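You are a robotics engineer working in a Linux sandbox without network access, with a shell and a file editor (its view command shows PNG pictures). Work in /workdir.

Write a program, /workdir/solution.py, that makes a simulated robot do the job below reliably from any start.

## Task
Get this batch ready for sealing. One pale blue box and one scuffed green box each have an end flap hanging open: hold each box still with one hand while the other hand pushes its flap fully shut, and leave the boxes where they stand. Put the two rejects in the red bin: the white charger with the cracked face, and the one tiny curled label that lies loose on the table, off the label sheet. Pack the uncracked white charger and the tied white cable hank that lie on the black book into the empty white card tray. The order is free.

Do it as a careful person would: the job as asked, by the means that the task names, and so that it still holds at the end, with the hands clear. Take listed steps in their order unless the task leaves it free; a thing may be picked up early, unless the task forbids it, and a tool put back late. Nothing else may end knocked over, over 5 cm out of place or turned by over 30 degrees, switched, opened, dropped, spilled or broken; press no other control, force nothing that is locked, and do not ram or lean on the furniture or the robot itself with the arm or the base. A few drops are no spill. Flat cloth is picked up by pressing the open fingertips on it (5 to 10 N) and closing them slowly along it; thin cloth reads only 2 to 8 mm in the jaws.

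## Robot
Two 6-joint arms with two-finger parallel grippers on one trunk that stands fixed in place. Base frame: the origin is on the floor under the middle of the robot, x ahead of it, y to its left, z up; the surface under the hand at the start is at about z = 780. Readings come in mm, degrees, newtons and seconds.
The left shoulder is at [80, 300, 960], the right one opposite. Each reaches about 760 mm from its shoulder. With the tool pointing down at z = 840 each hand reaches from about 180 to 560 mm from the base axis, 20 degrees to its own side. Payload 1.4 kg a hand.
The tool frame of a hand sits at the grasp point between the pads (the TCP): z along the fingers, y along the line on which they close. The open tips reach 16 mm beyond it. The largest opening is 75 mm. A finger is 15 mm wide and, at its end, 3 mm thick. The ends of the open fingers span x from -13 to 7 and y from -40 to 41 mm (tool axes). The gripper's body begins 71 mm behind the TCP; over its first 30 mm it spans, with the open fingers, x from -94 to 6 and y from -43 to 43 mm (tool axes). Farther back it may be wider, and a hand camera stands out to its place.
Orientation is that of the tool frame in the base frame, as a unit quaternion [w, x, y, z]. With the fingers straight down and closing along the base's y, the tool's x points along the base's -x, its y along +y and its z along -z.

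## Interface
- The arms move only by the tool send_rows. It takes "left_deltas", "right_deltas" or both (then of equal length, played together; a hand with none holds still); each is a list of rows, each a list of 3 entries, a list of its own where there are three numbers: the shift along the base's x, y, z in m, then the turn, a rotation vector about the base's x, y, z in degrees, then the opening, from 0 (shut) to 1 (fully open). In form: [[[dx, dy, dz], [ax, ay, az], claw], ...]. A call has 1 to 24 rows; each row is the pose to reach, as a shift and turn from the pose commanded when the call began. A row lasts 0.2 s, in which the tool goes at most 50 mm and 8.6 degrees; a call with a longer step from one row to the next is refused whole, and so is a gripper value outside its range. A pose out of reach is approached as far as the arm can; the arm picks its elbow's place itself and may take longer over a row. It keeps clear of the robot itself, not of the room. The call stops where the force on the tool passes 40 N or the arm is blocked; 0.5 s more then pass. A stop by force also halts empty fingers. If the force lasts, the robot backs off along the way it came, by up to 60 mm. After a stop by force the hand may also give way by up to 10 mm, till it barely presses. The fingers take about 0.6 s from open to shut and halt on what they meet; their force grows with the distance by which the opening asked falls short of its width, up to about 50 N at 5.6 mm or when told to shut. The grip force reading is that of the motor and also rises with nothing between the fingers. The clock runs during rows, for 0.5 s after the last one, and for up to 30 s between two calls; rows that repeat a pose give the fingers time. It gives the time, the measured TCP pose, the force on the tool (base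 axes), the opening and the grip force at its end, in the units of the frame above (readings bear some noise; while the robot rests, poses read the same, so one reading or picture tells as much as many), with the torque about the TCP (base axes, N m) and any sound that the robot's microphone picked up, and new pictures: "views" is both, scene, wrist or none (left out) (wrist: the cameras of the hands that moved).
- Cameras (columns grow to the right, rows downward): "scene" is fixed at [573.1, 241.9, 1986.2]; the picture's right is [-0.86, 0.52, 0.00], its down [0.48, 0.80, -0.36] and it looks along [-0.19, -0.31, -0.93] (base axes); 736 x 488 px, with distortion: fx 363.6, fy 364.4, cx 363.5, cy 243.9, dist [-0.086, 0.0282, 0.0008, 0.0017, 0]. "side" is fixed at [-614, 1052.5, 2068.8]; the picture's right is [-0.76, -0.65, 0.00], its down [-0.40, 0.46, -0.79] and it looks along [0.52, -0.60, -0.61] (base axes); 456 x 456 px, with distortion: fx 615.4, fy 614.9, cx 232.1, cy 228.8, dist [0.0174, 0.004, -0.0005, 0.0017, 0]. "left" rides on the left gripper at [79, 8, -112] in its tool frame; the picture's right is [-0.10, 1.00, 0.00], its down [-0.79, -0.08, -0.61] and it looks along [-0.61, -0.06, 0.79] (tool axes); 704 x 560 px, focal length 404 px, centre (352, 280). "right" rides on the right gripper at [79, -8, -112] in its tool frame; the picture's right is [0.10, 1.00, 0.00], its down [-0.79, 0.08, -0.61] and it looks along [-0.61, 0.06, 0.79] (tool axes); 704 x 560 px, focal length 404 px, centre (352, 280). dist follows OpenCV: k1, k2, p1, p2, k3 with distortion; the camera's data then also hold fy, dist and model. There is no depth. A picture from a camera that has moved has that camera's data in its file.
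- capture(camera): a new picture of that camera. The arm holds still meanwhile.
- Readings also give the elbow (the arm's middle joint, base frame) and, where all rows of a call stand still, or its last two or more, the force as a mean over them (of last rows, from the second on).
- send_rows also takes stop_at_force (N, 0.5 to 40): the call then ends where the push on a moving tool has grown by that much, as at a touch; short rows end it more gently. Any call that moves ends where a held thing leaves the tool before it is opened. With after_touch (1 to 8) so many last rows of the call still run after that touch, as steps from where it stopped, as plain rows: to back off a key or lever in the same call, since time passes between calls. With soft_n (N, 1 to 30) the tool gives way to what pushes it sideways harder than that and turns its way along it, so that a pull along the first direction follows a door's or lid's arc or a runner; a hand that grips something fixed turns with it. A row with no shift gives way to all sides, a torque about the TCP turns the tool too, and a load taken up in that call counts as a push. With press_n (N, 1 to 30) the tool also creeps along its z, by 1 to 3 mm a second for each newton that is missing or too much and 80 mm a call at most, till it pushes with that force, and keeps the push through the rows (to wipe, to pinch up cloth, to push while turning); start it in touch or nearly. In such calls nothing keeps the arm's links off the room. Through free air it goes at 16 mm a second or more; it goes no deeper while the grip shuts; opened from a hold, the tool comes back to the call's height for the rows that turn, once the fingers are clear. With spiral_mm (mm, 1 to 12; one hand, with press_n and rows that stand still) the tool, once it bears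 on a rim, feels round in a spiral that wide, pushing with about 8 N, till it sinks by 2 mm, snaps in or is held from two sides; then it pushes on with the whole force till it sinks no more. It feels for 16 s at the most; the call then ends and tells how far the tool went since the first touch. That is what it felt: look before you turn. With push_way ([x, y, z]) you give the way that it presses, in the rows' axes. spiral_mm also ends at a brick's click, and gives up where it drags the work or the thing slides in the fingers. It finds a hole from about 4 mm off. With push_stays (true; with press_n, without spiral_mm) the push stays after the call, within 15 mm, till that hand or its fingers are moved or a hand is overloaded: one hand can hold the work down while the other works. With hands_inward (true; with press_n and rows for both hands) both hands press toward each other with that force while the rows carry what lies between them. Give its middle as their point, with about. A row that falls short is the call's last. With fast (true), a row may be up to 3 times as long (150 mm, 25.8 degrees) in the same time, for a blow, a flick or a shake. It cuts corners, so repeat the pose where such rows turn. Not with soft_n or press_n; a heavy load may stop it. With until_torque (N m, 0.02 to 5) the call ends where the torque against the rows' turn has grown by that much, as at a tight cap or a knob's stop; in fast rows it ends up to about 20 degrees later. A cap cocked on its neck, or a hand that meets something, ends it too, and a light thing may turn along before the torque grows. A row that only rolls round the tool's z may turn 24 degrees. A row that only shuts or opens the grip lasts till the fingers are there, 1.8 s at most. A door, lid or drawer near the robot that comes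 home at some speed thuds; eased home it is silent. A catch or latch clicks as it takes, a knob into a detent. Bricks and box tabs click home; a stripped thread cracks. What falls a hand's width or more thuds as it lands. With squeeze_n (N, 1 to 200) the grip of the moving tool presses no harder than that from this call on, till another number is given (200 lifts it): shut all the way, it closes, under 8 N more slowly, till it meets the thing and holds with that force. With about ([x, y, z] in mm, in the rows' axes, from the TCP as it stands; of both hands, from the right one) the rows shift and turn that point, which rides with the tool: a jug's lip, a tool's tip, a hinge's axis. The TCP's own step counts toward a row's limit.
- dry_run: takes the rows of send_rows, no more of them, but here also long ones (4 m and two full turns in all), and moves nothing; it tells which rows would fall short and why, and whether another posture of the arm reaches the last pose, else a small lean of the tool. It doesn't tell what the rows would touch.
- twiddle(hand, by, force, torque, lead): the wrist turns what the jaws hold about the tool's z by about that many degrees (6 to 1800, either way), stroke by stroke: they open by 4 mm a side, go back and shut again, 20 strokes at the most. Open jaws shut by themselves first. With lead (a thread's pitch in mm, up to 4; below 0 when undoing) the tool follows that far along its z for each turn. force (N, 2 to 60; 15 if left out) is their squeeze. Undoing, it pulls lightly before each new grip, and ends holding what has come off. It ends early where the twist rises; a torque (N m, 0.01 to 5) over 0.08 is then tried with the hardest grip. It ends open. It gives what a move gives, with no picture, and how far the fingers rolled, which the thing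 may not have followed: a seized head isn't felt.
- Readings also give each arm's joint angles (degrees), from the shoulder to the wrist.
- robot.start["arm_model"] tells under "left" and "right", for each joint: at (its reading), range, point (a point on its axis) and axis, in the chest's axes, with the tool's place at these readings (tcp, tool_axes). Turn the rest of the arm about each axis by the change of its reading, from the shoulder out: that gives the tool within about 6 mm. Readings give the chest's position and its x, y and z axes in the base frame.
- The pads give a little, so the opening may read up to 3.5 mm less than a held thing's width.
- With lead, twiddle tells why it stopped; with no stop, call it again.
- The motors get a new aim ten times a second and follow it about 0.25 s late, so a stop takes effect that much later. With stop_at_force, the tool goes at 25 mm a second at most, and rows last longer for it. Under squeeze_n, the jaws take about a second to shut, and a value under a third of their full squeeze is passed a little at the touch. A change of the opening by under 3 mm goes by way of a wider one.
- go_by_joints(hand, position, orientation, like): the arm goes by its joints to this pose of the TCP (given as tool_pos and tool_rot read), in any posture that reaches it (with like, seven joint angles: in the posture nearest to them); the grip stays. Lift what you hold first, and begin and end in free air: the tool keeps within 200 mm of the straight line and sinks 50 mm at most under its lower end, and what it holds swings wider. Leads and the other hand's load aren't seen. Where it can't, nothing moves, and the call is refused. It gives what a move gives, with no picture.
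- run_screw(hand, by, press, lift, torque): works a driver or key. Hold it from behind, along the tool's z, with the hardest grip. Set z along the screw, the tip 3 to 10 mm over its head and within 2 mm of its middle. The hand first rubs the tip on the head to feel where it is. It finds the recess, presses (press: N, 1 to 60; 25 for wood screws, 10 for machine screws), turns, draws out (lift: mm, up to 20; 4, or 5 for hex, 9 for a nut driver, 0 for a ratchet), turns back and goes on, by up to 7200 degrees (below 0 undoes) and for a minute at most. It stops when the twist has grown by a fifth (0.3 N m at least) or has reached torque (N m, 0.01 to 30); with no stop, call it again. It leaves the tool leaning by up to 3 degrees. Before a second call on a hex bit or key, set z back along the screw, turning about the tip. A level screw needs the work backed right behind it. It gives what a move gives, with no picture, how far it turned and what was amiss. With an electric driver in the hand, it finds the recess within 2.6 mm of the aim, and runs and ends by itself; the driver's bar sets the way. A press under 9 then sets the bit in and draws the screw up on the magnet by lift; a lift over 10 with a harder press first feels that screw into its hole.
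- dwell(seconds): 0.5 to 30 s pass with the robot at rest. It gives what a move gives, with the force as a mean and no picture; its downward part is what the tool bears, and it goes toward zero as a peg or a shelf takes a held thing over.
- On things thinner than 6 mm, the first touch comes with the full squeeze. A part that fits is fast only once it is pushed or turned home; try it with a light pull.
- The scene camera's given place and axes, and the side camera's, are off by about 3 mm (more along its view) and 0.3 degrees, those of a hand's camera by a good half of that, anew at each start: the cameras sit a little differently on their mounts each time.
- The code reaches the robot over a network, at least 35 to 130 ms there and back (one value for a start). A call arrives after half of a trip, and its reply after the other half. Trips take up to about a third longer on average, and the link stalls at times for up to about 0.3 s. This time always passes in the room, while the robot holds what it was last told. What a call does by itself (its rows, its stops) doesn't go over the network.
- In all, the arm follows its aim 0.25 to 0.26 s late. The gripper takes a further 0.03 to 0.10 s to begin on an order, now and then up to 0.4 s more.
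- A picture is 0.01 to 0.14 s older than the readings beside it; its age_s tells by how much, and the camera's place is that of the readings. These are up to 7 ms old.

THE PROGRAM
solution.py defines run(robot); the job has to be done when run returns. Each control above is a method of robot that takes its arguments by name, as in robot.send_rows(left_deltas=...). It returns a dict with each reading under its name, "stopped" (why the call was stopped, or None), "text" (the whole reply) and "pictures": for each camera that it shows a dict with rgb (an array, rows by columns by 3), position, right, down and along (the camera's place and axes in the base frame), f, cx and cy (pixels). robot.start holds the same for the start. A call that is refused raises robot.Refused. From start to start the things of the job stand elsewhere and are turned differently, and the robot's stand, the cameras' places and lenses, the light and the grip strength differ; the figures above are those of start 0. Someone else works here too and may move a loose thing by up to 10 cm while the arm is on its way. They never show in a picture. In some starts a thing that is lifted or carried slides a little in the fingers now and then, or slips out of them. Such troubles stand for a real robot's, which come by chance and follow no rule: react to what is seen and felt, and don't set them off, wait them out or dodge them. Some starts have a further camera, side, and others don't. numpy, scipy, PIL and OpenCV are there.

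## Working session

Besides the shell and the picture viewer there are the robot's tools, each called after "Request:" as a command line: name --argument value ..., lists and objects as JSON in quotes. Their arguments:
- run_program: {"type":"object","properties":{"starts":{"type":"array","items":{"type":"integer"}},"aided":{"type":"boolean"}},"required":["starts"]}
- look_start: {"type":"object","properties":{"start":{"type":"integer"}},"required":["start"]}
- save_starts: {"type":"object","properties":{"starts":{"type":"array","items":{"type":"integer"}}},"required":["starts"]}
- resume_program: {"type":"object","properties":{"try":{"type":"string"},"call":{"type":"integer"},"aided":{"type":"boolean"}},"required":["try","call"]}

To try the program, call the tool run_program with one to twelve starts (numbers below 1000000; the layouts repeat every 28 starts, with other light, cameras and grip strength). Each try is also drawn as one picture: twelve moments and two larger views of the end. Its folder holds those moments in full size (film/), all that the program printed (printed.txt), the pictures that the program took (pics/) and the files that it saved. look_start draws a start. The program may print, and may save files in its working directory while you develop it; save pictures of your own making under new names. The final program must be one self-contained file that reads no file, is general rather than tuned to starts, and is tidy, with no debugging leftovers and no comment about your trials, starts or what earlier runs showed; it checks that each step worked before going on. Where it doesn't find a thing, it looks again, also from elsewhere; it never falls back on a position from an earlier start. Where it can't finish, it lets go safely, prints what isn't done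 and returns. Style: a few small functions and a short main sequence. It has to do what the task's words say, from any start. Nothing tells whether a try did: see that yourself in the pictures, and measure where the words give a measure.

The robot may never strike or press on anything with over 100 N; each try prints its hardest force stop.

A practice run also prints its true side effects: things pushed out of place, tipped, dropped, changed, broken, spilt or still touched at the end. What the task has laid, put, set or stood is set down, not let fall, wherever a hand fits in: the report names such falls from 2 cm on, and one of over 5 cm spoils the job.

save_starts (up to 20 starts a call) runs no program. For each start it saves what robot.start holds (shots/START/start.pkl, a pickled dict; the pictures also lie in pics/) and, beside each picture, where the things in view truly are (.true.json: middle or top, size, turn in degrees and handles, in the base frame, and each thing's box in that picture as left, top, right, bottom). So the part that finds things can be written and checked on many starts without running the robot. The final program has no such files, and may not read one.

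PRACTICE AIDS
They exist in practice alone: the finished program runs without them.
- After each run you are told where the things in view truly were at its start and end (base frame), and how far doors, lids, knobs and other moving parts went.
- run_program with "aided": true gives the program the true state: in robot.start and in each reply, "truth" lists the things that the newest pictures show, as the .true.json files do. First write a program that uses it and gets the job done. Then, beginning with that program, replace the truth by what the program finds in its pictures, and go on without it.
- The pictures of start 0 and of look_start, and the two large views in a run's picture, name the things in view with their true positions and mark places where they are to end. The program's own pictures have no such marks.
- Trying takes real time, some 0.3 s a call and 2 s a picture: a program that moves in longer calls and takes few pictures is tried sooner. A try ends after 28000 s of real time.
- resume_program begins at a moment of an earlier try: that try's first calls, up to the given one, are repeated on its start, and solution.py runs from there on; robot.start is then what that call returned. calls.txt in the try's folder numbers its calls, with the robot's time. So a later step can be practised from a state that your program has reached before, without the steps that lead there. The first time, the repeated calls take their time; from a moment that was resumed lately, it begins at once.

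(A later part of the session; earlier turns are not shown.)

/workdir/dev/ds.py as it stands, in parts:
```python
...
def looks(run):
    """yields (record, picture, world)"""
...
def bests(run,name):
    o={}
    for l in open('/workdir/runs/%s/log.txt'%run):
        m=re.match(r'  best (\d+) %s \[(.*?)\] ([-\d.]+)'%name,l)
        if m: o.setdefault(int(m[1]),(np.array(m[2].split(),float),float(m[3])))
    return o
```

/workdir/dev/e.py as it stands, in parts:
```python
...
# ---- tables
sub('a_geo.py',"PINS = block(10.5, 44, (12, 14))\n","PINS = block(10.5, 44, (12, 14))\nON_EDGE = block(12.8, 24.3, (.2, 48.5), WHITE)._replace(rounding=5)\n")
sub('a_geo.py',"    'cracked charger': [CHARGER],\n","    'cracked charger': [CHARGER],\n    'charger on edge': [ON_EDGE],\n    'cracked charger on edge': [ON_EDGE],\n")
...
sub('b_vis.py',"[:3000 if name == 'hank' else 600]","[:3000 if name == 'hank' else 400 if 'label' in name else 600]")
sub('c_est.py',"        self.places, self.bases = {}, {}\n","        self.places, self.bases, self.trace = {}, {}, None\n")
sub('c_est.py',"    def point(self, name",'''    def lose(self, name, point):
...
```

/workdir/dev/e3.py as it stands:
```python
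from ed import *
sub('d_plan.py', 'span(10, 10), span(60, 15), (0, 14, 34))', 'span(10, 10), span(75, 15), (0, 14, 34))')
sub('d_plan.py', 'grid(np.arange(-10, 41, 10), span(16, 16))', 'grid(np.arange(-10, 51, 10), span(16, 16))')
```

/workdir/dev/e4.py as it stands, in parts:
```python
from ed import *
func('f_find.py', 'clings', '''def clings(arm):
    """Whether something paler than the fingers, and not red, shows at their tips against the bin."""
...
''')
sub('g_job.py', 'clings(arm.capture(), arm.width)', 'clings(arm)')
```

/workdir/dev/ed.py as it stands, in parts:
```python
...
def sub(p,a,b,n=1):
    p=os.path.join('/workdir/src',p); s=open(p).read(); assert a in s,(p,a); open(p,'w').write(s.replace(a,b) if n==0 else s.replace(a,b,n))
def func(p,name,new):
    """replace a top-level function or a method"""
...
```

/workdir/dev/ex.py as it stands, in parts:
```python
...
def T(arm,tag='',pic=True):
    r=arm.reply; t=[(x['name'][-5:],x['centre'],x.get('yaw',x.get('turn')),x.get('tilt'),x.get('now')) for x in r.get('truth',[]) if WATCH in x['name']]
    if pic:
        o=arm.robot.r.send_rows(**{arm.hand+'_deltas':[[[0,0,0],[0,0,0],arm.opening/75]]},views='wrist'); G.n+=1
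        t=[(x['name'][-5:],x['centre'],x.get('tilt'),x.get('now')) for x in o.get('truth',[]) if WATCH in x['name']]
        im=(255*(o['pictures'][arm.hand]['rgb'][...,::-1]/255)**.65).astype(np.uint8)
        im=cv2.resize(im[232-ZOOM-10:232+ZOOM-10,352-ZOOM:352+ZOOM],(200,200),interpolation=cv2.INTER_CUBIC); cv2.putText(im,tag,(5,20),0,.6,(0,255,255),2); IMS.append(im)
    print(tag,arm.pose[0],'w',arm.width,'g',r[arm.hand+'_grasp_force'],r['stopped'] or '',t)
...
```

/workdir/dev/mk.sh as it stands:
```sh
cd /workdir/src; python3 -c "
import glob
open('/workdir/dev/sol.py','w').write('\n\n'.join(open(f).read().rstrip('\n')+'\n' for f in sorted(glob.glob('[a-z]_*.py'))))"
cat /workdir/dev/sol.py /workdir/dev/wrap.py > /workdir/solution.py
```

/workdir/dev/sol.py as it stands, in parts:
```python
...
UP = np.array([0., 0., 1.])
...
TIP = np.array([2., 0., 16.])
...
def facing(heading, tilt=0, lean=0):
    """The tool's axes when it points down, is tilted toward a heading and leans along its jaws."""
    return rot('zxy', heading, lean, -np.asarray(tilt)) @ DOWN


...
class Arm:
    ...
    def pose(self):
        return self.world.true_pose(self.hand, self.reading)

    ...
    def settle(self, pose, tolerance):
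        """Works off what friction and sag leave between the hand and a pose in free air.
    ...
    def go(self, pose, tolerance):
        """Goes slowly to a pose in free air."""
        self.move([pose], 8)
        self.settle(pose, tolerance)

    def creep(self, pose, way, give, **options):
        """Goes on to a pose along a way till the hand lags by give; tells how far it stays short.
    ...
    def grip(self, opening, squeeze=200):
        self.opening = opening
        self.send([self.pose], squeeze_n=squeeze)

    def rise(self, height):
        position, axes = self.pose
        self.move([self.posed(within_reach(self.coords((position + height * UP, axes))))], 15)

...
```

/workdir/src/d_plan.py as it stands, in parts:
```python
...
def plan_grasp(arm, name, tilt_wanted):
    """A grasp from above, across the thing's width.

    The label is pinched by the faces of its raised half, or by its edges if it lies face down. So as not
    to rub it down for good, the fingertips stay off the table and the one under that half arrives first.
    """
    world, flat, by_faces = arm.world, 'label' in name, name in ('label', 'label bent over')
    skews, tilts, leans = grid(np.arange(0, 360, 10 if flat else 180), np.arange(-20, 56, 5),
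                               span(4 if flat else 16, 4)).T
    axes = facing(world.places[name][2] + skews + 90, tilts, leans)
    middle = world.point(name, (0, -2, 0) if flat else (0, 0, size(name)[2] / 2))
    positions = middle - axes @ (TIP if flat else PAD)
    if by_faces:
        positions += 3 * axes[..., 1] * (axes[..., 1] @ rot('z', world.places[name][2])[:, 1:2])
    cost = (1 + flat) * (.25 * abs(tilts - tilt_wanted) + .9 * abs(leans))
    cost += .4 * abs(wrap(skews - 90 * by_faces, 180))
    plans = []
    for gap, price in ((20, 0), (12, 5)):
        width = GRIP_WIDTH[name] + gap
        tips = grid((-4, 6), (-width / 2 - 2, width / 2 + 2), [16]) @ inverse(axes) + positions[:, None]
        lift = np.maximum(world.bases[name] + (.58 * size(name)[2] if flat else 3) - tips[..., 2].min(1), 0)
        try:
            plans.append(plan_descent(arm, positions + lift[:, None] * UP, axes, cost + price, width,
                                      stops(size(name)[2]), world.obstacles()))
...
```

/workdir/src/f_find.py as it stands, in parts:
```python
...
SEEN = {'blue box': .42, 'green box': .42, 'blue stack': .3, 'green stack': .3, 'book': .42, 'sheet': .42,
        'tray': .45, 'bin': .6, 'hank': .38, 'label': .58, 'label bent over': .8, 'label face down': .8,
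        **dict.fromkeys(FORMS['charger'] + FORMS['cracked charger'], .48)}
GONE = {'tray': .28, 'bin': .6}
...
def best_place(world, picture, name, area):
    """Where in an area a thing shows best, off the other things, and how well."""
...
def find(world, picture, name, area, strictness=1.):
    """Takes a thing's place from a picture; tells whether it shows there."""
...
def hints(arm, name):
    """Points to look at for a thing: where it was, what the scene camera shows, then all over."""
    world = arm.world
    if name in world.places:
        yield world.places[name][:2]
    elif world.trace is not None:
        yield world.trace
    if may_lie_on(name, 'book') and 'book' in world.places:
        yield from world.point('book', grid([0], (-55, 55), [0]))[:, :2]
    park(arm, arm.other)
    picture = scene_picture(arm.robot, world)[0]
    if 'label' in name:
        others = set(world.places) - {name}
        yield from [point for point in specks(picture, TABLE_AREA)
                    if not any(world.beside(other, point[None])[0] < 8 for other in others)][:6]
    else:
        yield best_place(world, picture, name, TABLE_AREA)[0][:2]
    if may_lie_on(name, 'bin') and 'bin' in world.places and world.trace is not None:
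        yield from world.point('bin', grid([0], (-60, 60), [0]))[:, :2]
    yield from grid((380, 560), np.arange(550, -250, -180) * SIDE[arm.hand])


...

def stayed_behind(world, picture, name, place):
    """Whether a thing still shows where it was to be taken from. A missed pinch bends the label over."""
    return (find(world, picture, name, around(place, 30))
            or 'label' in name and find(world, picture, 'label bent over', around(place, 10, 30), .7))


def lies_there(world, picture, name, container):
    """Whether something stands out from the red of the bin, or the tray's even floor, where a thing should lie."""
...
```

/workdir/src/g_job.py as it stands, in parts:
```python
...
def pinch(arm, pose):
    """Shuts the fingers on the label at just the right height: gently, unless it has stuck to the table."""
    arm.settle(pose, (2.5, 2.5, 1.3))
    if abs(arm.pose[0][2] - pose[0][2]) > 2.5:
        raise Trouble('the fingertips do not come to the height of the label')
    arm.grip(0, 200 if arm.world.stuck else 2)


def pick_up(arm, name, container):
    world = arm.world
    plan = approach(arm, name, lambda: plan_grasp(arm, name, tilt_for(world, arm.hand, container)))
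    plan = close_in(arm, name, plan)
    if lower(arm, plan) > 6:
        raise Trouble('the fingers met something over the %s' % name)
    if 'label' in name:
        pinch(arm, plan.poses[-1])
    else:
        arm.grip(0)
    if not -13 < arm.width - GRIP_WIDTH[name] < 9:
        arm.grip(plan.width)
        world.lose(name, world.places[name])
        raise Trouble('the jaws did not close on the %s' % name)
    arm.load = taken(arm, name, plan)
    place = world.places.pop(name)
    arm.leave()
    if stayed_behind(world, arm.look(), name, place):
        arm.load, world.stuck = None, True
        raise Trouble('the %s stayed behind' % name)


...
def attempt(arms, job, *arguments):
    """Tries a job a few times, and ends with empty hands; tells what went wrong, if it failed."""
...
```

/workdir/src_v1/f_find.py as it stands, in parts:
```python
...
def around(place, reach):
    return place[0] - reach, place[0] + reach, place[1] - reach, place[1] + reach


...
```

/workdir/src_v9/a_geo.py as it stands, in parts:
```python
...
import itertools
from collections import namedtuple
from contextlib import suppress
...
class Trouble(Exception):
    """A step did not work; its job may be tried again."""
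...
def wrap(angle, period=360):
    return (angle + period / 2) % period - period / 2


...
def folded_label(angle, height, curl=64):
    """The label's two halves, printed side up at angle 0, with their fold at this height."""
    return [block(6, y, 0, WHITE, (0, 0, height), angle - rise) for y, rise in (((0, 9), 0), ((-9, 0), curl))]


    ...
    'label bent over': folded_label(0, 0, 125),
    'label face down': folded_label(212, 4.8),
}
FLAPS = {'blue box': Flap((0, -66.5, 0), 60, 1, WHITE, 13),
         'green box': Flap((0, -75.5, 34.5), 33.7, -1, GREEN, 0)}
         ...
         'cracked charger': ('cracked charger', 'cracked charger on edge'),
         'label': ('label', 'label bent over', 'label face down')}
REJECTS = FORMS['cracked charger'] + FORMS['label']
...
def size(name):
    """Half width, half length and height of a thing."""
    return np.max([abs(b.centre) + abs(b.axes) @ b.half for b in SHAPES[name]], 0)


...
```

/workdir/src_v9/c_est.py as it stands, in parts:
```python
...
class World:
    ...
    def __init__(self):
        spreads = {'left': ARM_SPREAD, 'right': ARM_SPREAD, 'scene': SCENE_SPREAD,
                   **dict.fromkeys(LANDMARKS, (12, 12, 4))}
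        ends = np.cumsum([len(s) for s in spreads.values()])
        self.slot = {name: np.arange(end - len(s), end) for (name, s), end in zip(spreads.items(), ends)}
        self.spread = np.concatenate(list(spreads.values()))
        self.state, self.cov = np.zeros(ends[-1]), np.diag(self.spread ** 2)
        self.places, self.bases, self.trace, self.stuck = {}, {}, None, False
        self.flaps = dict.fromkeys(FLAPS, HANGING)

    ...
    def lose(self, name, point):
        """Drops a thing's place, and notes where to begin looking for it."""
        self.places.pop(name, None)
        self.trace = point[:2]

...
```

```bash
cd /workdir/dev; cat > b.py <<'EOF'
def body(robot, left, right, world):
    arm = right; p, R = arm.pose
    R = facing(98, 0); mid = np.array([*MID, 780.]); g = mid - R @ TIP
    arm.grip(36); arm.go((g + 10 * UP, R), 1.5); arm.settle((g + 4 * UP, R), 1.2); T(arm, 'over')
    print('short', arm.creep((g - 5 * UP, R), -UP, GIVE)); T(arm, 'down'); print(arm.reply['right_ft_force'])
    for w in (24, 18, 14, 10, 0):
        arm.grip(w); T(arm, 'w%d' % w)
    arm.go((g + 30 * UP, R), 6); T(arm, 'up')
MID, GIVE = (489, -200), 16
EOF
python3 ex.py 071_start178 110 b.py
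```

```text
(no output)
```

Request:
resume_program --try "071_start178" --call 110 --aided true

```text
start 178: the program ran to its end; ended at 294 s after 28 calls; force stops 0; side effects: label stray is still touched; picture: runs/075_start178/film.png
truly, at the start (base frame, mm): unsealed speaker box middle [570.0, -60.0, 811.0], turned -90.0 degrees; flap of the unsealed speaker box middle [479.0, -60.0, 801.0], turned to 51.4 degrees (shut 0.0, open 70.0); scuffed charger box middle [420.0, 110.0, 799.0], turned 0.0 degrees; flap of the scuffed charger box middle [420.0, 22.0, 802.0], turned to 47.6 degrees (shut 0.0, open 70.0); cracked wall charger middle [602.0, -213.0, 793.0], turned -15.0 degrees; reject bin top [528.0, -414.0, 784.0], turned -127.0 degrees; wall charger middle [512.0, 416.0, 806.0], turned -76.0 degrees; card tray inside top [572.0, 147.0, 782.0], turned -77.0 degrees; tied cable hank middle [603.0, 352.0, 801.0], turned -3.0 degrees; rear flap of the scuffed charger box middle [420.0, 184.0, 796.0], turned to 0.0 degrees (shut 0.0, open 70.0); reject bin middle [528.0, -414.0, 842.0], turned -127.0 degrees; tally book middle [550.0, 420.0, 786.0], turned 0.0 degrees; card tray middle [420.0, 110.0, 796.0], turned 0.0 degrees; card tray middle [572.0, 147.0, 793.0], turned -77.0 degrees; pocket speaker middle [576.0, -60.0, 805.0], turned -90.0 degrees; flap of the sealed speaker box marked d middle [709.0, -280.0, 812.0], turned to 0.0 degrees (shut 0.0, open 70.0)
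truly, at the end (base frame, mm): unsealed speaker box middle [570.0, -60.0, 811.0], turned -90.0 degrees; flap of the unsealed speaker box middle [479.0, -60.0, 801.0], turned to 51.4 degrees (shut 0.0, open 70.0); scuffed charger box middle [420.0, 110.0, 799.0], turned 0.0 degrees; flap of the scuffed charger box middle [420.0, 22.0, 802.0], turned to 47.6 degrees (shut 0.0, open 70.0); cracked wall charger middle [602.0, -213.0, 793.0], turned -15.0 degrees; reject bin top [528.0, -414.0, 784.0], turned -127.0 degrees; curled stray label middle [483.0, -207.0, 809.0], turned -82.0 degrees; wall charger middle [512.0, 416.0, 806.0], turned -76.0 degrees; card tray inside top [572.0, 147.0, 782.0], turned -77.0 degrees; tied cable hank middle [603.0, 352.0, 801.0], turned -3.0 degrees; curled stray label end middle [478.0, -207.0, 805.0], turned to -92.2 degrees (shut 0.0, open 90.0); reject bin middle [528.0, -414.0, 842.0], turned -127.0 degrees; sealed charger box marked b middle [772.0, -160.0, 798.0], turned 97.0 degrees; sealed charger box marked c middle [775.0, -163.0, 833.0], turned -84.0 degrees; sealed speaker box marked d middle [774.0, -272.0, 811.0], turned -83.0 degrees; sealed speaker box marked f middle [773.0, -276.0, 872.0], turned -86.0 degrees
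truly, parts that move: flap of the unsealed speaker box turns from 0 (shut) to 70 (open) degrees: 51.4 at the start, 51.4 to 51.4 on the way, 51.4 at the end; flap of the scuffed charger box turns from 0 (shut) to 70 (open) degrees: 47.6 at the start, 47.6 to 47.6 on the way, 47.6 at the end; rear flap of the scuffed charger box turns from 0 (shut) to 70 (open) degrees: 0 at the start, 0 to 0 on the way, 0 at the end; flap of the sealed speaker box marked d turns from 0 (shut) to 70 (open) degrees: 0 at the start, 0 to 0 on the way, 0 at the end; curled stray label end turns from 0 (shut) to 90 (open) degrees: -6.1 at the start, -92.5 to -6.1 on the way, -92.2 at the end
over [ 488.1 -199.   800. ] w 36.1 g 0.2  [('label', [493.0, -200.0, 780.0], 0, None), ('l end', [484.0, -201.0, 781.0], None, -6.1)]
short 2.724477883078748
down [ 490.1 -198.2  793.7] w 36.1 g 0.1  [('label', [493.0, -200.0, 780.0], 0, None), ('l end', [484.0, -201.0, 781.0], None, -6.1)]
[4.8, 1.5, 8.1]
w24 [ 487.6 -198.7  793.7] w 24.4 g 2.6  [('label', [485.0, -208.0, 780.0], 0, None), ('l end', [476.0, -209.0, 781.0], None, -6.1)]
w18 [ 487.8 -198.8  793.6] w 17.6 g 0.7  [('label', [487.0, -208.0, 781.0], 12, None), ('l end', [478.0, -209.0, 780.0], None, -12.3)]
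w14 [ 487.1 -198.9  793.7] w 13.7 g 0.8  [('label', [485.0, -208.0, 784.0], 63, None), ('l end', [478.0, -209.0, 780.0], None, -63.4)]
w10 [ 486.  -198.9  793.4] w 9.5 g 0.4  [('label', [483.0, -208.0, 784.0], 84, None), ('l end', [478.0, -209.0, 780.0], None, -84.0)]
w0 [ 490.7 -197.9  793.8] w 0.0 g 54.9  [('label', [487.0, -207.0, 785.0], 91, None), ('l end', [483.0, -208.0, 780.0], None, -91.4)]
up [ 487.3 -197.7  820.8] w 0.0 g 54.5  [('label', [483.0, -207.0, 809.0], 90, None), ('l end', [478.0, -207.0, 805.0], None, -92.2)]
```

```bash
cd /workdir/dev && cat > e5.py <<'EOF'
from ed import *
sub('a_geo.py', """    'label face down': folded_label(212, 4.8),
""", """    'label face down': folded_label(212, 4.8),
    'label flat': folded_label(0, 0, 0),
""")
sub('a_geo.py', "('label', 'label bent over', 'label face down')}", "('label', 'label bent over', 'label face down', 'label flat')}")
sub('f_find.py', "'label face down': .8,\n", "'label face down': .8,\n        'label flat': .75,")
EOF
python3 e5.py; sed -i "s/'label flat': .75,        \*\*dict/'label flat': .75, **dict/" ../src/f_find.py; sed -n 6,11p ../src/f_find.py; sh mk.sh; cat > fl.py <<'EOF'
from ds import *
import sys
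def scores(p,W,pl):
    for k in [k for k in W.places if 'label' in k]: del W.places[k]
    o=''
    for f in ('label','label flat'):
        q,s=best_place(W,p,f,around(pl,30)); o+=' %s %.2f %s'%(f[-4:],s,q.round())
    return o
for run in sys.argv[1:]:
    log=open('/workdir/runs/%s/log.txt'%run).read()
    B=bests(run,'label'); want={}
    for n,(pl,s) in B.items(): want[n]=(pl,s)
    last=None
    for l,get in looks(run):
        if l['n'] in want and l['cam']=='right':
            pl,s=want[l['n']]
            held=bool(l['arm']['load'])
            if held and last is not None: pl=last
            last=pl
            p,W=get(); print(run[4:],l['n'],'held' if held else '    ','%.2f'%s,scores(p,W,pl[:2]),flush=True)
EOF
export OMP_NUM_THREADS=1 OPENBLAS_NUM_THREADS=1; (timeout 200 python3 fl.py 071_start178 074_start1009 074_start1019 > /tmp/f1.txt 2>&1 & timeout 200 python3 fl.py 074_start1021 074_start1023 074_start1026 071_start170 071_start171 071_start173 > /tmp/f2.txt 2>&1; wait); cat /tmp/f1.txt /tmp/f2.txt
```

```text
# The likeness from which a thing counts as seen, and under which a container counts as gone.
SEEN = {'blue box': .42, 'green box': .42, 'blue stack': .3, 'green stack': .3, 'book': .42, 'sheet': .42,
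        'tray': .45, 'bin': .6, 'hank': .38, 'label': .58, 'label bent over': .8, 'label face down': .8,
        'label flat': .75, **dict.fromkeys(FORMS['charger'] + FORMS['cracked charger'], .48)}
GONE = {'tray': .28, 'bin': .6}

start178 39      0.74  abel 0.74 [ 482. -197. -101.] flat 0.54 [ 484. -195.    3.]
start178 43      0.72  abel 0.72 [ 481. -198.  -82.] flat 0.57 [ 481. -198.  -92.]
start178 45      0.72  abel 0.72 [ 482. -198.  -90.] flat 0.53 [ 482. -197.  -95.]
start178 48      0.77  abel 0.77 [ 481. -200.  -91.] flat 0.54 [ 481. -200.  -93.]
start178 62 held 0.67  abel 0.67 [ 492. -197.   97.] flat 0.59 [ 488. -197.  -83.]
start178 65      0.68  abel 0.68 [ 492. -197.   98.] flat 0.61 [ 488. -197.  -82.]
start178 67      0.54  abel 0.54 [ 492. -198.  101.] flat 0.52 [ 488. -199.  -83.]
start178 75 held 0.56  abel 0.55 [ 494. -199.  -76.] flat 0.83 [ 494. -198.  -83.]
start178 100      0.22  abel 0.33 [ 511. -276.  143.] flat 0.30 [ 486. -294.  -38.]
start178 106      0.60  abel 0.60 [ 495. -198.   97.] flat 0.79 [ 495. -198.  -83.]
start178 108      0.55  abel 0.55 [ 495. -199.  -77.] flat 0.82 [ 495. -198.  -83.]
start178 110      0.53  abel 0.59 [ 495. -201.  -77.] flat 0.87 [ 495. -200.  -83.]
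start178 118 held 0.54  abel 0.54 [ 494. -198.   97.] flat 0.83 [ 494. -198.  -83.]
start178 143      0.20  abel 0.33 [ 507. -278.  149.] flat 0.29 [ 509. -276.  -40.]
start178 148      0.58  abel 0.58 [ 494. -198.   99.] flat 0.79 [ 494. -198.  -81.]
start178 150      0.55  abel 0.55 [ 495. -199.  -76.] flat 0.81 [ 495. -198.  -83.]
start178 152      0.54  abel 0.60 [ 495. -200.  -77.] flat 0.88 [ 495. -199.  -84.]
start178 161 held 0.56  abel 0.56 [ 494. -199.  -78.] flat 0.83 [ 494. -198.  -83.]
start1009 37      0.85  abel 0.85 [ 480. -306.  -90.] flat 0.53 [ 483. -308.   -2.]
start1009 39      0.82  abel 0.82 [ 480. -306.  -90.] flat 0.60 [ 480. -306.  -88.]
start1009 41      0.82  abel 0.82 [ 481. -305.  -89.] flat 0.59 [ 481. -305.  -90.]
start1009 50 held 0.21  abel 0.21 [ 507. -318. -106.] flat 0.24 [ 510. -323.   -8.]
start1021 37      0.84  abel 0.84 [ 481. -301.  -90.] flat 0.42 [ 481. -301.  -90.]
start1021 39      0.81  abel 0.81 [ 482. -300.  -90.] flat 0.49 [ 482. -300.  -97.]
start1021 41      0.78  abel 0.79 [ 481. -301.  -91.] flat 0.45 [ 481. -301.  -92.]
start1021 50 held 0.27  abel 0.27 [ 508. -313.  -95.] flat 0.28 [ 511. -316. -180.]
start1023 36      0.86  abel 0.86 [ 481. -302.  -90.] flat 0.53 [ 481. -302.  -94.]
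start1023 38      0.80  abel 0.80 [ 481. -302.  -89.] flat 0.58 [ 481. -302.  -94.]
start1023 40      0.77  abel 0.76 [ 480. -302.  -91.] flat 0.52 [ 480. -302.  -93.]
start1023 48 held 0.28  abel 0.28 [ 506. -314.  -99.] flat 0.30 [ 510. -316.   -8.]
start1026 35      0.79  abel 0.79 [ 375. -350.  -90.] flat 0.52 [ 378. -353.   -5.]
start1026 37      0.76  abel 0.76 [ 375. -349.  -88.] flat 0.55 [ 375. -349.  -88.]
start1026 39      0.78  abel 0.78 [ 376. -350.  -94.] flat 0.55 [ 376. -350.  -88.]
start1026 47 held 0.23  abel 0.23 [ 405. -373. -108.] flat 0.24 [ 406. -379.  -15.]
start170 33      0.88  abel 0.88 [ 384. -204.  -89.] flat 0.56 [ 384. -204.  -89.]
start170 35      0.78  abel 0.78 [ 384. -204.  -90.] flat 0.56 [ 384. -204.  -94.]
start170 37      0.77  abel 0.77 [ 384. -205.  -90.] flat 0.49 [ 384. -204.  -92.]
start170 45 held 0.27  abel 0.27 [ 410. -213.  -85.] flat 0.32 [ 413. -175.   -9.]
start171 33      0.89  abel 0.89 [ 425. -253.  -90.] flat 0.57 [ 425. -253.  -90.]
start171 35      0.81  abel 0.81 [ 426. -253.  -89.] flat 0.57 [ 426. -252.  -94.]
start171 37      0.77  abel 0.77 [ 427. -252.  -90.] flat 0.48 [ 427. -252.  -92.]
start171 45 held 0.28  abel 0.28 [ 453. -276.  -75.] flat 0.34 [ 457. -275.   -7.]
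start173 36      0.88  abel 0.88 [ 427. -255.  -90.] flat 0.55 [ 427. -255.  -90.]
```

```bash
cd /workdir/dev && cat > e6.py <<'EOF'
from ed import *
sub('f_find.py', "'label flat': .75,", "'label flat': .68,")
func('f_find.py', 'stayed_behind', '''def stayed_behind(world, picture, name, place):
    """Whether a thing still shows where it was to be taken from. A missed pinch leaves the label in any form."""
    if 'label' not in name:
        return find(world, picture, name, around(place, 30))
    return (any(find(world, picture, form, around(place, 30)) for form in dict.fromkeys(('label flat', 'label', name)))
            or find(world, picture, 'label bent over', around(place, 10, 30), .7))
''')
sub('c_est.py', "self.trace, self.stuck = {}, {}, None, False", "self.trace, self.misses = {}, {}, None, Counter()")
sub('a_geo.py', "from collections import namedtuple", "from collections import Counter, namedtuple")
func('g_job.py', 'pinch', '''def pinch(arm, pose, firmly):
    """Shuts the fingers on the label at just the right height; firmly, if it may have stuck to the table."""
    arm.settle(pose, (2.5, 2.5, 1.3))
    if abs(arm.pose[0][2] - pose[0][2]) > 2.5:
        raise Trouble('the fingertips do not come to the height of the label')
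    arm.grip(0, 200 if firmly else 2)


def scrape(arm, pose):
    """Slides the fingertips together on the table, so that the label buckles up between them."""
    arm.creep((pose[0] - 10 * UP, pose[1]), -UP, 14)
    for opening in range(24, -1, -6):
        arm.grip(opening)
''')
sub('g_job.py', '''    if 'label' in name:
        pinch(arm, plan.poses[-1])
    else:
        arm.grip(0)
''', '''    if 'label' not in name:
        arm.grip(0)
    elif name == 'label flat' or world.misses % 3 == 2:
        scrape(arm, plan.poses[-1])
    else:
        pinch(arm, plan.poses[-1], world.misses > 0)
''')
sub('g_job.py', "        arm.load, world.stuck = None, True\n", "        arm.load, world.misses = None, world.misses + ('label' in name)\n")
sub('c_est.py', "self.trace, self.misses = {}, {}, None, Counter()", "self.trace, self.misses = {}, {}, None, 0")
sub('a_geo.py', "from collections import Counter, namedtuple", "from collections import namedtuple")
sub('d_plan.py', '''    The label is pinched by the faces of its raised half, or by its edges if it lies face down. So as not
    to rub it down for good, the fingertips stay off the table and the one under that half arrives first.
    """
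    world, flat, by_faces = arm.world, 'label' in name, name in ('label', 'label bent over')
''', '''    The label is taken lengthwise, or by its sides if it lies face down. So as not to rub it down for good,
    the fingertips go no lower than its raised half needs, and the one under that half arrives first.
    """
    world, flat, by_faces = arm.world, 'label' in name, name in ('label', 'label bent over')
''')
sub('d_plan.py', "wrap(skews - 90 * by_faces, 180)", "wrap(skews - 90 * (flat and name != 'label face down'), 180)")
sub('d_plan.py', "(0, -2, 0) if flat else (0, 0, size(name)[2] / 2))", "(0, -2 * (name != 'label flat'), 0) if flat else (0, 0, size(name)[2] / 2))")
EOF
python3 e6.py; sed -i '/^def plan_grasp/,/^def tray_spots/{s/\bflat, by_faces/tiny, by_faces/; s/if flat else/if tiny else/g; s/(1 + flat)/(1 + tiny)/; s/(flat and name/(tiny and name/}' ../src/d_plan.py; sed -n '/^def plan_grasp/,/^def tray_spots/p' ../src/d_plan.py; sh mk.sh; cat > b.py <<'EOF'
def body(robot, left, right, world):
    right.rise(70)
    for k in [k for k in world.places if 'label' in k]: world.lose(k, world.places[k])
    print(attempt((left, right), carry, right, 'label', 'bin'))
    T(right, 'end')
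EOF
python3 ex.py 071_start178 110 b.py
```

```text
def plan_grasp(arm, name, tilt_wanted):
    """A grasp from above, across the thing's width.

    The label is taken lengthwise, or by its sides if it lies face down. So as not to rub it down for good,
    the fingertips go no lower than its raised half needs, and the one under that half arrives first.
    """
    world, tiny, by_faces = arm.world, 'label' in name, name in ('label', 'label bent over')
    skews, tilts, leans = grid(np.arange(0, 360, 10 if tiny else 180), np.arange(-20, 56, 5),
                               span(4 if tiny else 16, 4)).T
    axes = facing(world.places[name][2] + skews + 90, tilts, leans)
    middle = world.point(name, (0, -2 * (name != 'label flat'), 0) if tiny else (0, 0, size(name)[2] / 2))
    positions = middle - axes @ (TIP if tiny else PAD)
    if by_faces:
        positions += 3 * axes[..., 1] * (axes[..., 1] @ rot('z', world.places[name][2])[:, 1:2])
    cost = (1 + tiny) * (.25 * abs(tilts - tilt_wanted) + .9 * abs(leans))
    cost += .4 * abs(wrap(skews - 90 * (tiny and name != 'label face down'), 180))
    plans = []
    for gap, price in ((20, 0), (12, 5)):
        width = GRIP_WIDTH[name] + gap
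        tips = grid((-4, 6), (-width / 2 - 2, width / 2 + 2), [16]) @ inverse(axes) + positions[:, None]
        lift = np.maximum(world.bases[name] + (.58 * size(name)[2] if tiny else 3) - tips[..., 2].min(1), 0)
        try:
            plans.append(plan_descent(arm, positions + lift[:, None] * UP, axes, cost + price, width,
                                      stops(size(name)[2]), world.obstacles()))
        except Trouble as trouble:
            failure = trouble
    if not plans:
        raise failure
    return min(plans, key=lambda plan: plan.cost)


def tray_spots(world, name):
```

Request:
resume_program --try "071_start178" --call 110 --aided true

```text
start 178: the program ran to its end; ended at 375 s after 52 calls; force stops 0; side effects: none; picture: runs/076_start178/film.png
truly, at the start (base frame, mm): unsealed speaker box middle [570.0, -60.0, 811.0], turned -90.0 degrees; flap of the unsealed speaker box middle [479.0, -60.0, 801.0], turned to 51.4 degrees (shut 0.0, open 70.0); scuffed charger box middle [420.0, 110.0, 799.0], turned 0.0 degrees; flap of the scuffed charger box middle [420.0, 22.0, 802.0], turned to 47.6 degrees (shut 0.0, open 70.0); cracked wall charger middle [602.0, -213.0, 793.0], turned -15.0 degrees; reject bin top [528.0, -414.0, 784.0], turned -127.0 degrees; wall charger middle [512.0, 416.0, 806.0], turned -76.0 degrees; card tray inside top [572.0, 147.0, 782.0], turned -77.0 degrees; tied cable hank middle [603.0, 352.0, 801.0], turned -3.0 degrees; rear flap of the scuffed charger box middle [420.0, 184.0, 796.0], turned to 0.0 degrees (shut 0.0, open 70.0); reject bin middle [528.0, -414.0, 842.0], turned -127.0 degrees; tally book middle [550.0, 420.0, 786.0], turned 0.0 degrees; card tray middle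 [420.0, 110.0, 796.0], turned 0.0 degrees; card tray middle [572.0, 147.0, 793.0], turned -77.0 degrees; pocket speaker middle [576.0, -60.0, 805.0], turned -90.0 degrees; flap of the sealed speaker box marked d middle [709.0, -280.0, 812.0], turned to 0.0 degrees (shut 0.0, open 70.0)
truly, at the end (base frame, mm): unsealed speaker box middle [570.0, -60.0, 811.0], turned -90.0 degrees; flap of the unsealed speaker box middle [479.0, -60.0, 801.0], turned to 51.4 degrees (shut 0.0, open 70.0); scuffed charger box middle [420.0, 110.0, 799.0], turned 0.0 degrees; flap of the scuffed charger box middle [420.0, 22.0, 802.0], turned to 47.6 degrees (shut 0.0, open 70.0); cracked wall charger middle [602.0, -213.0, 793.0], turned -15.0 degrees; reject bin top [528.0, -414.0, 784.0], turned -127.0 degrees; curled stray label middle [512.0, -397.0, 784.0], turned 144.0 degrees; wall charger middle [512.0, 416.0, 806.0], turned -76.0 degrees; card tray inside top [572.0, 147.0, 782.0], turned -77.0 degrees; tied cable hank middle [603.0, 352.0, 801.0], turned -3.0 degrees; reject bin middle [528.0, -414.0, 842.0], turned -127.0 degrees; curled stray label end middle [507.0, -404.0, 784.0], turned to 4.3 degrees (shut 0.0, open 90.0); seal end of the loosely sealed speaker box middle [707.0, -371.0, 907.0], turned to 22.0 degrees (shut 0.0, open 90.0); seal label middle [705.0, -371.0, 899.0], turned 95.0 degrees; flap of the loosely sealed speaker box middle [707.0, -372.0, 874.0], turned to -0.0 degrees (shut 0.0, open 70.0); seal label middle [707.0, -282.0, 899.0], turned 94.0 degrees
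truly, parts that move: flap of the unsealed speaker box turns from 0 (shut) to 70 (open) degrees: 51.4 at the start, 51.4 to 51.4 on the way, 51.4 at the end; flap of the scuffed charger box turns from 0 (shut) to 70 (open) degrees: 47.6 at the start, 47.6 to 47.6 on the way, 47.6 at the end; rear flap of the scuffed charger box turns from 0 (shut) to 70 (open) degrees: 0 at the start, 0 to 0 on the way, 0 at the end; flap of the sealed speaker box marked d turns from 0 (shut) to 70 (open) degrees: 0 at the start, 0 to 0 on the way, 0 at the end; curled stray label end turns from 0 (shut) to 90 (open) degrees: -6.1 at the start, -91 to 4.3 on the way, 4.3 at the end; flap of the sealed speaker box marked f turns from 0 (shut) to 70 (open) degrees: -0 at the start, -0 to -0 on the way, -0 at the end; flap of the sealed charger box marked c turns from 0 (shut) to 70 (open) degrees: 0 at the start, 0 to 0 on the way, 0 at the end; flap of the sealed charger box marked b turns from 0 (shut) to 70 (open) degrees: 0 at the start, 0 to 0 on the way, 0 at the end
None
end [ 490.3 -379.7  965.4] w 31.9 g 0.1  [('label', [512.0, -397.0, 784.0], 176, None), ('l end', [507.0, -404.0, 784.0], None, 4.3)]
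```

```bash
cd /workdir/dev && sh mk.sh && cp -r ../src ../src_v10 && (python3 -m pyflakes sol.py 2>&1 | head; awk 'length>120{print FILENAME": "FNR": "length}' sol.py; python3 - <<'EOF'
import ast,re
s=open('sol.py').read(); t=ast.parse(s)
names=[n.name for n in ast.walk(t) if isinstance(n,(ast.FunctionDef,ast.ClassDef))]+[x.id for n in t.body if isinstance(n,ast.Assign) for tg in n.targets for x in ast.walk(tg) if isinstance(x,ast.Name)]
print([n for n in names if len(re.findall(r'\b'+n+r'\b',s))<2])
print(len(s.split('\n')), max((n.end_lineno-n.lineno,n.name) for n in ast.walk(t) if isinstance(n,ast.FunctionDef)))
print(re.findall(r'.*(?:open\(|print\(|truth|pickle|imwrite).*',s))
EOF
); cp sol.py ../solution.py; python3 -c "import ast;ast.parse(open('/workdir/solution.py').read())"
```

```text
python3.13: No module named pyflakes
['run']
1766 (34, 'observe')
["        print('Not done: %s, since %s.' % (task, reason))"]
```

Request:
run_program --starts '[2002,2028,2032,2035,2036]'

```text
start 2002: the program ran to its end; ended at 598 s after 275 calls; force stops 0; side effects: none; picture: runs/077_start2002/film.png
truly, at the start (base frame, mm): unsealed speaker box middle [570.0, -110.0, 811.0], turned -90.0 degrees; flap of the unsealed speaker box middle [479.0, -110.0, 801.0], turned to 51.4 degrees (shut 0.0, open 70.0); scuffed charger box middle [420.0, 60.0, 799.0], turned 0.0 degrees; flap of the scuffed charger box middle [420.0, -28.0, 802.0], turned to 47.6 degrees (shut 0.0, open 70.0); cracked wall charger middle [526.0, -216.0, 793.0], turned -162.0 degrees; reject bin top [483.0, -430.0, 784.0], turned 161.0 degrees; curled stray label middle [480.0, -250.0, 780.0], turned -90.0 degrees; wall charger middle [514.0, 407.0, 806.0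], turned -127.0 degrees; card tray inside top [600.0, 33.0, 782.0], turned -121.0 degrees; tied cable hank middle [587.0, 324.0, 801.0], turned 116.0 degrees; rear flap of the scuffed charger box middle [420.0, 134.0, 796.0], turned to 0.0 degrees (shut 0.0, open 70.0); tally book middle [550.0, 370.0, 786.0], turned 0.0 degrees; curled stray label end middle [474.0, -250.0, 784.0], turned to -64.0 degrees (shut 0.0, open 90.0); reject bin middle [483.0, -430.0, 842.0], turned 161.0 degrees; pocket speaker middle [576.0, -110.0, 805.0], turned -90.0 degrees; card tray middle [600.0, 33.0, 793.0], turned -121.0 degrees
truly, at the end (base frame, mm): unsealed speaker box middle [577.0, -110.0, 811.0], turned -88.0 degrees; flap of the unsealed speaker box middle [511.0, -111.0, 812.0], turned to -0.0 degrees (shut 0.0, open 70.0); scuffed charger box middle [420.0, 60.0, 799.0], turned 0.0 degrees; flap of the scuffed charger box middle [420.0, -14.0, 796.0], turned to 0.4 degrees (shut 0.0, open 70.0); cracked wall charger middle [494.0, -390.0, 797.0], turned 161.0 degrees; reject bin top [483.0, -430.0, 784.0], turned 161.0 degrees; wall charger middle [578.0, 25.0, 797.0], turned -125.0 degrees; card tray inside top [602.0, 36.0, 782.0], turned -121.0 degrees; tied cable hank middle [618.0, 56.0, 791.0], turned 59.0 degrees; curled stray label end middle [466.0, -450.0, 784.0], turned to -60.5 degrees (shut 0.0, open 90.0); reject bin middle [483.0, -430.0, 842.0], turned 161.0 degrees
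truly, parts that move: flap of the unsealed speaker box turns from 0 (shut) to 70 (open) degrees: 51.4 at the start, -0 to 51.4 on the way, -0 at the end; flap of the scuffed charger box turns from 0 (shut) to 70 (open) degrees: 47.6 at the start, 0.4 to 48.3 on the way, 0.4 at the end; rear flap of the scuffed charger box turns from 0 (shut) to 70 (open) degrees: 0 at the start, 0 to 0 on the way, 0 at the end; curled stray label end turns from 0 (shut) to 90 (open) degrees: -64 at the start, -91.2 to -60.2 on the way, -60.5 at the end; seal end of the sealed speaker box marked f turns from 0 (shut) to 90 (open) degrees: 90 at the start, 90 to 90 on the way, 90 at the end; flap of the sealed speaker box marked f turns from 0 (shut) to 70 (open) degrees: -0 at the start, -0 to -0 on the way, -0 at the end; flap of the sealed charger box marked c turns from 0 (shut) to 70 (open) degrees: 0 at the start, 0 to 0 on the way, 0 at the end; end of the label in the first column of the first  turns from 0 (shut) to 90 (open) degrees: -0 at the start, -0 to -0 on the way, -0 at the end

start 2028: the program ran to its end; ended at 538 s after 249 calls; force stops 0; side effects: none; picture: runs/077_start2028/film.png
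truly, at the start (base frame, mm): unsealed speaker box middle [470.0, -110.0, 811.0], turned -90.0 degrees; flap of the unsealed speaker box middle [379.0, -110.0, 801.0], turned to 51.4 degrees (shut 0.0, open 70.0); scuffed charger box middle [320.0, 60.0, 799.0], turned 0.0 degrees; flap of the scuffed charger box middle [320.0, -28.0, 802.0], turned to 47.6 degrees (shut 0.0, open 70.0); cracked wall charger middle [476.0, -262.0, 793.0], turned -80.0 degrees; reject bin top [476.0, -466.0, 784.0], turned -1.0 degrees; curled stray label middle [380.0, -250.0, 780.0], turned -90.0 degrees; wall charger middle [487.0, 450.0, 806.0], turned -91.0 degrees; card tray inside top [499.0, 146.0, 782.0], turned 27.0 degrees; tied cable hank middle [405.0, 313.0, 801.0], turned 8.0 degrees; tally book middle [450.0, 370.0, 786.0], turned 0.0 degrees; curled stray label end middle [374.0, -250.0, 784.0], turned to -64.0 degrees (shut 0.0, open 90.0); rear flap of the scuffed charger box middle [320.0, 134.0, 796.0], turned to 0.0 degrees (shut 0.0, open 70.0); card tray middle [499.0, 146.0, 793.0], turned 27.0 degrees; reject bin middle [476.0, -466.0, 842.0], turned -1.0 degrees; pocket speaker middle [476.0, -110.0, 805.0], turned -90.0 degrees
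truly, at the end (base frame, mm): unsealed speaker box middle [471.0, -110.0, 811.0], turned -90.0 degrees; flap of the unsealed speaker box middle [405.0, -110.0, 812.0], turned to -0.0 degrees (shut 0.0, open 70.0); scuffed charger box middle [320.0, 60.0, 799.0], turned 0.0 degrees; flap of the scuffed charger box middle [320.0, -14.0, 796.0], turned to 0.0 degrees (shut 0.0, open 70.0); cracked wall charger middle [472.0, -406.0, 797.0], turned 180.0 degrees; reject bin top [476.0, -466.0, 784.0], turned -1.0 degrees; wall charger middle [483.0, 160.0, 797.0], turned -63.0 degrees; card tray inside top [499.0, 146.0, 782.0], turned 27.0 degrees; tied cable hank middle [515.0, 118.0, 791.0], turned -62.0 degrees; tally book middle [450.0, 370.0, 786.0], turned 0.0 degrees; reject bin middle [476.0, -466.0, 842.0], turned -1.0 degrees
truly, parts that move: flap of the unsealed speaker box turns from 0 (shut) to 70 (open) degrees: 51.4 at the start, -0 to 51.6 on the way, -0 at the end; flap of the scuffed charger box turns from 0 (shut) to 70 (open) degrees: 47.6 at the start, -0 to 48 on the way, 0 at the end; curled stray label end turns from 0 (shut) to 90 (open) degrees: -64 at the start, -90.8 to -64 on the way, -88.1 at the end; rear flap of the scuffed charger box turns from 0 (shut) to 70 (open) degrees: 0 at the start, 0 to 0 on the way, 0 at the end; seal end of the sealed speaker box marked f turns from 0 (shut) to 90 (open) degrees: 90 at the start, 90 to 90 on the way, 90 at the end; flap of the sealed speaker box marked f turns from 0 (shut) to 70 (open) degrees: -0 at the start, -0 to -0 on the way, -0 at the end; flap of the sealed charger box marked c turns from 0 (shut) to 70 (open) degrees: 0 at the start, 0 to 0 on the way, 0 at the end; end of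 the label in the first column of the first  turns from 0 (shut) to 90 (open) degrees: -0 at the start, -0 to -0 on the way, -0 at the end

start 2032: the program ran to its end; ended at 555 s after 272 calls; force stops 0; side effects: none; picture: runs/077_start2032/film.png
truly, at the start (base frame, mm): unsealed speaker box middle [570.0, -60.0, 811.0], turned -90.0 degrees; flap of the unsealed speaker box middle [479.0, -60.0, 801.0], turned to 51.4 degrees (shut 0.0, open 70.0); scuffed charger box middle [420.0, 110.0, 799.0], turned 0.0 degrees; flap of the scuffed charger box middle [420.0, 22.0, 802.0], turned to 47.6 degrees (shut 0.0, open 70.0); cracked wall charger middle [608.0, -244.0, 793.0], turned -37.0 degrees; reject bin top [429.0, -464.0, 784.0], turned -66.0 degrees; wall charger middle [528.0, 490.0, 806.0], turned 11.0 degrees; card tray inside top [578.0, 148.0, 782.0], turned 179.0 degrees; tied cable hank middle [567.0, 378.0, 801.0], turned 96.0 degrees; rear flap of the scuffed charger box middle [420.0, 184.0, 796.0], turned to 0.0 degrees (shut 0.0, open 70.0); reject bin middle [429.0, -464.0, 842.0], turned -66.0 degrees; card tray middle [420.0, 110.0, 796.0], turned 0.0 degrees; tally book middle [550.0, 420.0, 786.0], turned 0.0 degrees; card tray middle [578.0, 148.0, 793.0], turned 179.0 degrees; pocket speaker middle [576.0, -60.0, 805.0], turned -90.0 degrees; seal end of the sealed speaker box marked f middle [711.0, -282.0, 903.0], turned to 90.0 degrees (shut 0.0, open 90.0)
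truly, at the end (base frame, mm): unsealed speaker box middle [578.0, -61.0, 811.0], turned -90.0 degrees; flap of the unsealed speaker box middle [513.0, -60.0, 812.0], turned to -0.0 degrees (shut 0.0, open 70.0); scuffed charger box middle [420.0, 111.0, 799.0], turned 0.0 degrees; flap of the scuffed charger box middle [420.0, 37.0, 796.0], turned to 0.0 degrees (shut 0.0, open 70.0); cracked wall charger middle [436.0, -456.0, 797.0], turned -66.0 degrees; reject bin top [429.0, -464.0, 784.0], turned -66.0 degrees; wall charger middle [572.0, 167.0, 797.0], turned -85.0 degrees; card tray inside top [580.0, 148.0, 782.0], turned 179.0 degrees; tied cable hank middle [579.0, 118.0, 791.0], turned 88.0 degrees; reject bin middle [429.0, -464.0, 842.0], turned -66.0 degrees
truly, parts that move: flap of the unsealed speaker box turns from 0 (shut) to 70 (open) degrees: 51.4 at the start, -0 to 51.6 on the way, -0 at the end; flap of the scuffed charger box turns from 0 (shut) to 70 (open) degrees: 47.6 at the start, -0 to 47.9 on the way, 0 at the end; rear flap of the scuffed charger box turns from 0 (shut) to 70 (open) degrees: 0 at the start, 0 to 0 on the way, 0 at the end; seal end of the sealed speaker box marked f turns from 0 (shut) to 90 (open) degrees: 90 at the start, 90 to 90 on the way, 90 at the end; flap of the sealed speaker box marked d turns from 0 (shut) to 70 (open) degrees: 0 at the start, 0 to 0 on the way, 0 at the end; flap of the sealed charger box marked b turns from 0 (shut) to 70 (open) degrees: 0 at the start, 0 to 0 on the way, 0 at the end; end of the label in the first column of the first  turns from 0 (shut) to 90 (open) degrees: -0 at the start, -0 to -0 on the way, -0 at the end; end of the label in the first column of the second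 turns from 0 (shut) to 90 (open) degrees: 0 at the start, 0 to 0 on the way, 0 at the end

start 2035: the program ran to its end; ended at 550 s after 273 calls; force stops 0; side effects: none; picture: runs/077_start2035/film.png
truly, at the start (base frame, mm): unsealed speaker box middle [570.0, -160.0, 811.0], turned -90.0 degrees; flap of the unsealed speaker box middle [479.0, -160.0, 801.0], turned to 51.4 degrees (shut 0.0, open 70.0); scuffed charger box middle [420.0, 10.0, 799.0], turned 0.0 degrees; flap of the scuffed charger box middle [420.0, -78.0, 802.0], turned to 47.6 degrees (shut 0.0, open 70.0); cracked wall charger middle [586.0, -379.0, 793.0], turned -77.0 degrees; reject bin top [395.0, -534.0, 784.0], turned 175.0 degrees; curled stray label middle [480.0, -300.0, 780.0], turned -90.0 degrees; wall charger middle [528.0, 350.0, 806.0], turned 57.0 degrees; card tray inside top [580.0, 50.0, 782.0], turned -104.0 degrees; tied cable hank middle [579.0, 278.0, 801.0], turned 94.0 degrees; curled stray label end middle [474.0, -300.0, 784.0], turned to -64.0 degrees (shut 0.0, open 90.0); tally book middle [550.0, 320.0, 786.0], turned 0.0 degrees; rear flap of the scuffed charger box middle [420.0, 84.0, 796.0], turned to 0.0 degrees (shut 0.0, open 70.0); pocket speaker middle [576.0, -160.0, 805.0], turned -90.0 degrees; reject bin middle [395.0, -534.0, 842.0], turned 175.0 degrees; flap of the sealed charger box marked c middle [702.0, -271.0, 832.0], turned to 0.0 degrees (shut 0.0, open 70.0)
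truly, at the end (base frame, mm): unsealed speaker box middle [573.0, -160.0, 811.0], turned -90.0 degrees; flap of the unsealed speaker box middle [508.0, -160.0, 812.0], turned to -0.0 degrees (shut 0.0, open 70.0); scuffed charger box middle [420.0, 10.0, 799.0], turned 0.0 degrees; flap of the scuffed charger box middle [420.0, -64.0, 796.0], turned to 0.0 degrees (shut 0.0, open 70.0); cracked wall charger middle [392.0, -546.0, 797.0], turned 176.0 degrees; reject bin top [395.0, -534.0, 784.0], turned 175.0 degrees; wall charger middle [593.0, 25.0, 797.0], turned 75.0 degrees; card tray inside top [583.0, 53.0, 782.0], turned -104.0 degrees; tied cable hank middle [588.0, 85.0, 791.0], turned 76.0 degrees; reject bin middle [395.0, -534.0, 842.0], turned 175.0 degrees
truly, parts that move: flap of the unsealed speaker box turns from 0 (shut) to 70 (open) degrees: 51.4 at the start, -0 to 51.5 on the way, -0 at the end; flap of the scuffed charger box turns from 0 (shut) to 70 (open) degrees: 47.6 at the start, -0 to 47.9 on the way, 0 at the end; curled stray label end turns from 0 (shut) to 90 (open) degrees: -64 at the start, -89.3 to -64 on the way, -88.6 at the end; rear flap of the scuffed charger box turns from 0 (shut) to 70 (open) degrees: 0 at the start, 0 to 0 on the way, 0 at the end; flap of the sealed charger box marked c turns from 0 (shut) to 70 (open) degrees: 0 at the start, 0 to 0 on the way, 0 at the end; seal end of the sealed speaker box marked f turns from 0 (shut) to 90 (open) degrees: 90 at the start, 90 to 90 on the way, 90 at the end; flap of the sealed speaker box marked f turns from 0 (shut) to 70 (open) degrees: -0 at the start, -0 to -0 on the way, -0 at the end; end of the label in the first column of the first  turns from 0 (shut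) to 90 (open) degrees: -0 at the start, -0 to -0 on the way, -0 at the end

start 2036: the program ran to its end; ended at 542 s after 244 calls; force stops 0; side effects: none; picture: runs/077_start2036/film.png
truly, at the start (base frame, mm): unsealed speaker box middle [470.0, -110.0, 811.0], turned -90.0 degrees; flap of the unsealed speaker box middle [379.0, -110.0, 801.0], turned to 51.4 degrees (shut 0.0, open 70.0); scuffed charger box middle [320.0, 60.0, 799.0], turned 0.0 degrees; flap of the scuffed charger box middle [320.0, -28.0, 802.0], turned to 47.6 degrees (shut 0.0, open 70.0); cracked wall charger middle [521.0, -279.0, 793.0], turned 127.0 degrees; reject bin top [374.0, -507.0, 784.0], turned -21.0 degrees; curled stray label middle [380.0, -250.0, 780.0], turned -90.0 degrees; wall charger middle [406.0, 444.0, 806.0], turned -2.0 degrees; card tray inside top [456.0, 36.0, 782.0], turned -94.0 degrees; tied cable hank middle [433.0, 308.0, 801.0], turned -81.0 degrees; curled stray label end middle [374.0, -250.0, 784.0], turned to -64.0 degrees (shut 0.0, open 90.0); tally book middle [450.0, 370.0, 786.0], turned 0.0 degrees; rear flap of the scuffed charger box middle [320.0, 134.0, 796.0], turned to 0.0 degrees (shut 0.0, open 70.0); reject bin middle [374.0, -507.0, 842.0], turned -21.0 degrees; flap of the sealed speaker box marked f middle [608.0, -331.0, 874.0], turned to -0.0 degrees (shut 0.0, open 70.0); pocket speaker middle [476.0, -110.0, 805.0], turned -90.0 degrees
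truly, at the end (base frame, mm): unsealed speaker box middle [471.0, -110.0, 811.0], turned -90.0 degrees; flap of the unsealed speaker box middle [405.0, -110.0, 812.0], turned to -0.0 degrees (shut 0.0, open 70.0); scuffed charger box middle [320.0, 61.0, 799.0], turned 0.0 degrees; flap of the scuffed charger box middle [320.0, -13.0, 796.0], turned to 0.0 degrees (shut 0.0, open 70.0); cracked wall charger middle [380.0, -493.0, 797.0], turned 160.0 degrees; reject bin top [374.0, -507.0, 784.0], turned -21.0 degrees; wall charger middle [433.0, 28.0, 797.0], turned -16.0 degrees; card tray inside top [456.0, 36.0, 782.0], turned -94.0 degrees; tied cable hank middle [490.0, 34.0, 791.0], turned 177.0 degrees; reject bin middle [374.0, -507.0, 842.0], turned -21.0 degrees; tally book middle [450.0, 370.0, 786.0], turned 0.0 degrees
truly, parts that move: flap of the unsealed speaker box turns from 0 (shut) to 70 (open) degrees: 51.4 at the start, -0 to 51.6 on the way, -0 at the end; flap of the scuffed charger box turns from 0 (shut) to 70 (open) degrees: 47.6 at the start, -0 to 47.9 on the way, 0 at the end; curled stray label end turns from 0 (shut) to 90 (open) degrees: -64 at the start, -90 to -64 on the way, -83.4 at the end; rear flap of the scuffed charger box turns from 0 (shut) to 70 (open) degrees: 0 at the start, 0 to 0 on the way, 0 at the end; flap of the sealed speaker box marked f turns from 0 (shut) to 70 (open) degrees: -0 at the start, -0 to -0 on the way, -0 at the end; flap of the sealed speaker box marked d turns from 0 (shut) to 70 (open) degrees: 0 at the start, 0 to 0 on the way, 0 at the end; seal end of the loosely sealed speaker box turns from 0 (shut) to 90 (open) degrees: 22 at the start, 22 to 22 on the way, 22 at the end; flap of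 the sealed charger box marked c turns from 0 (shut) to 70 (open) degrees: 0 at the start, 0 to 0 on the way, 0 at the end
```

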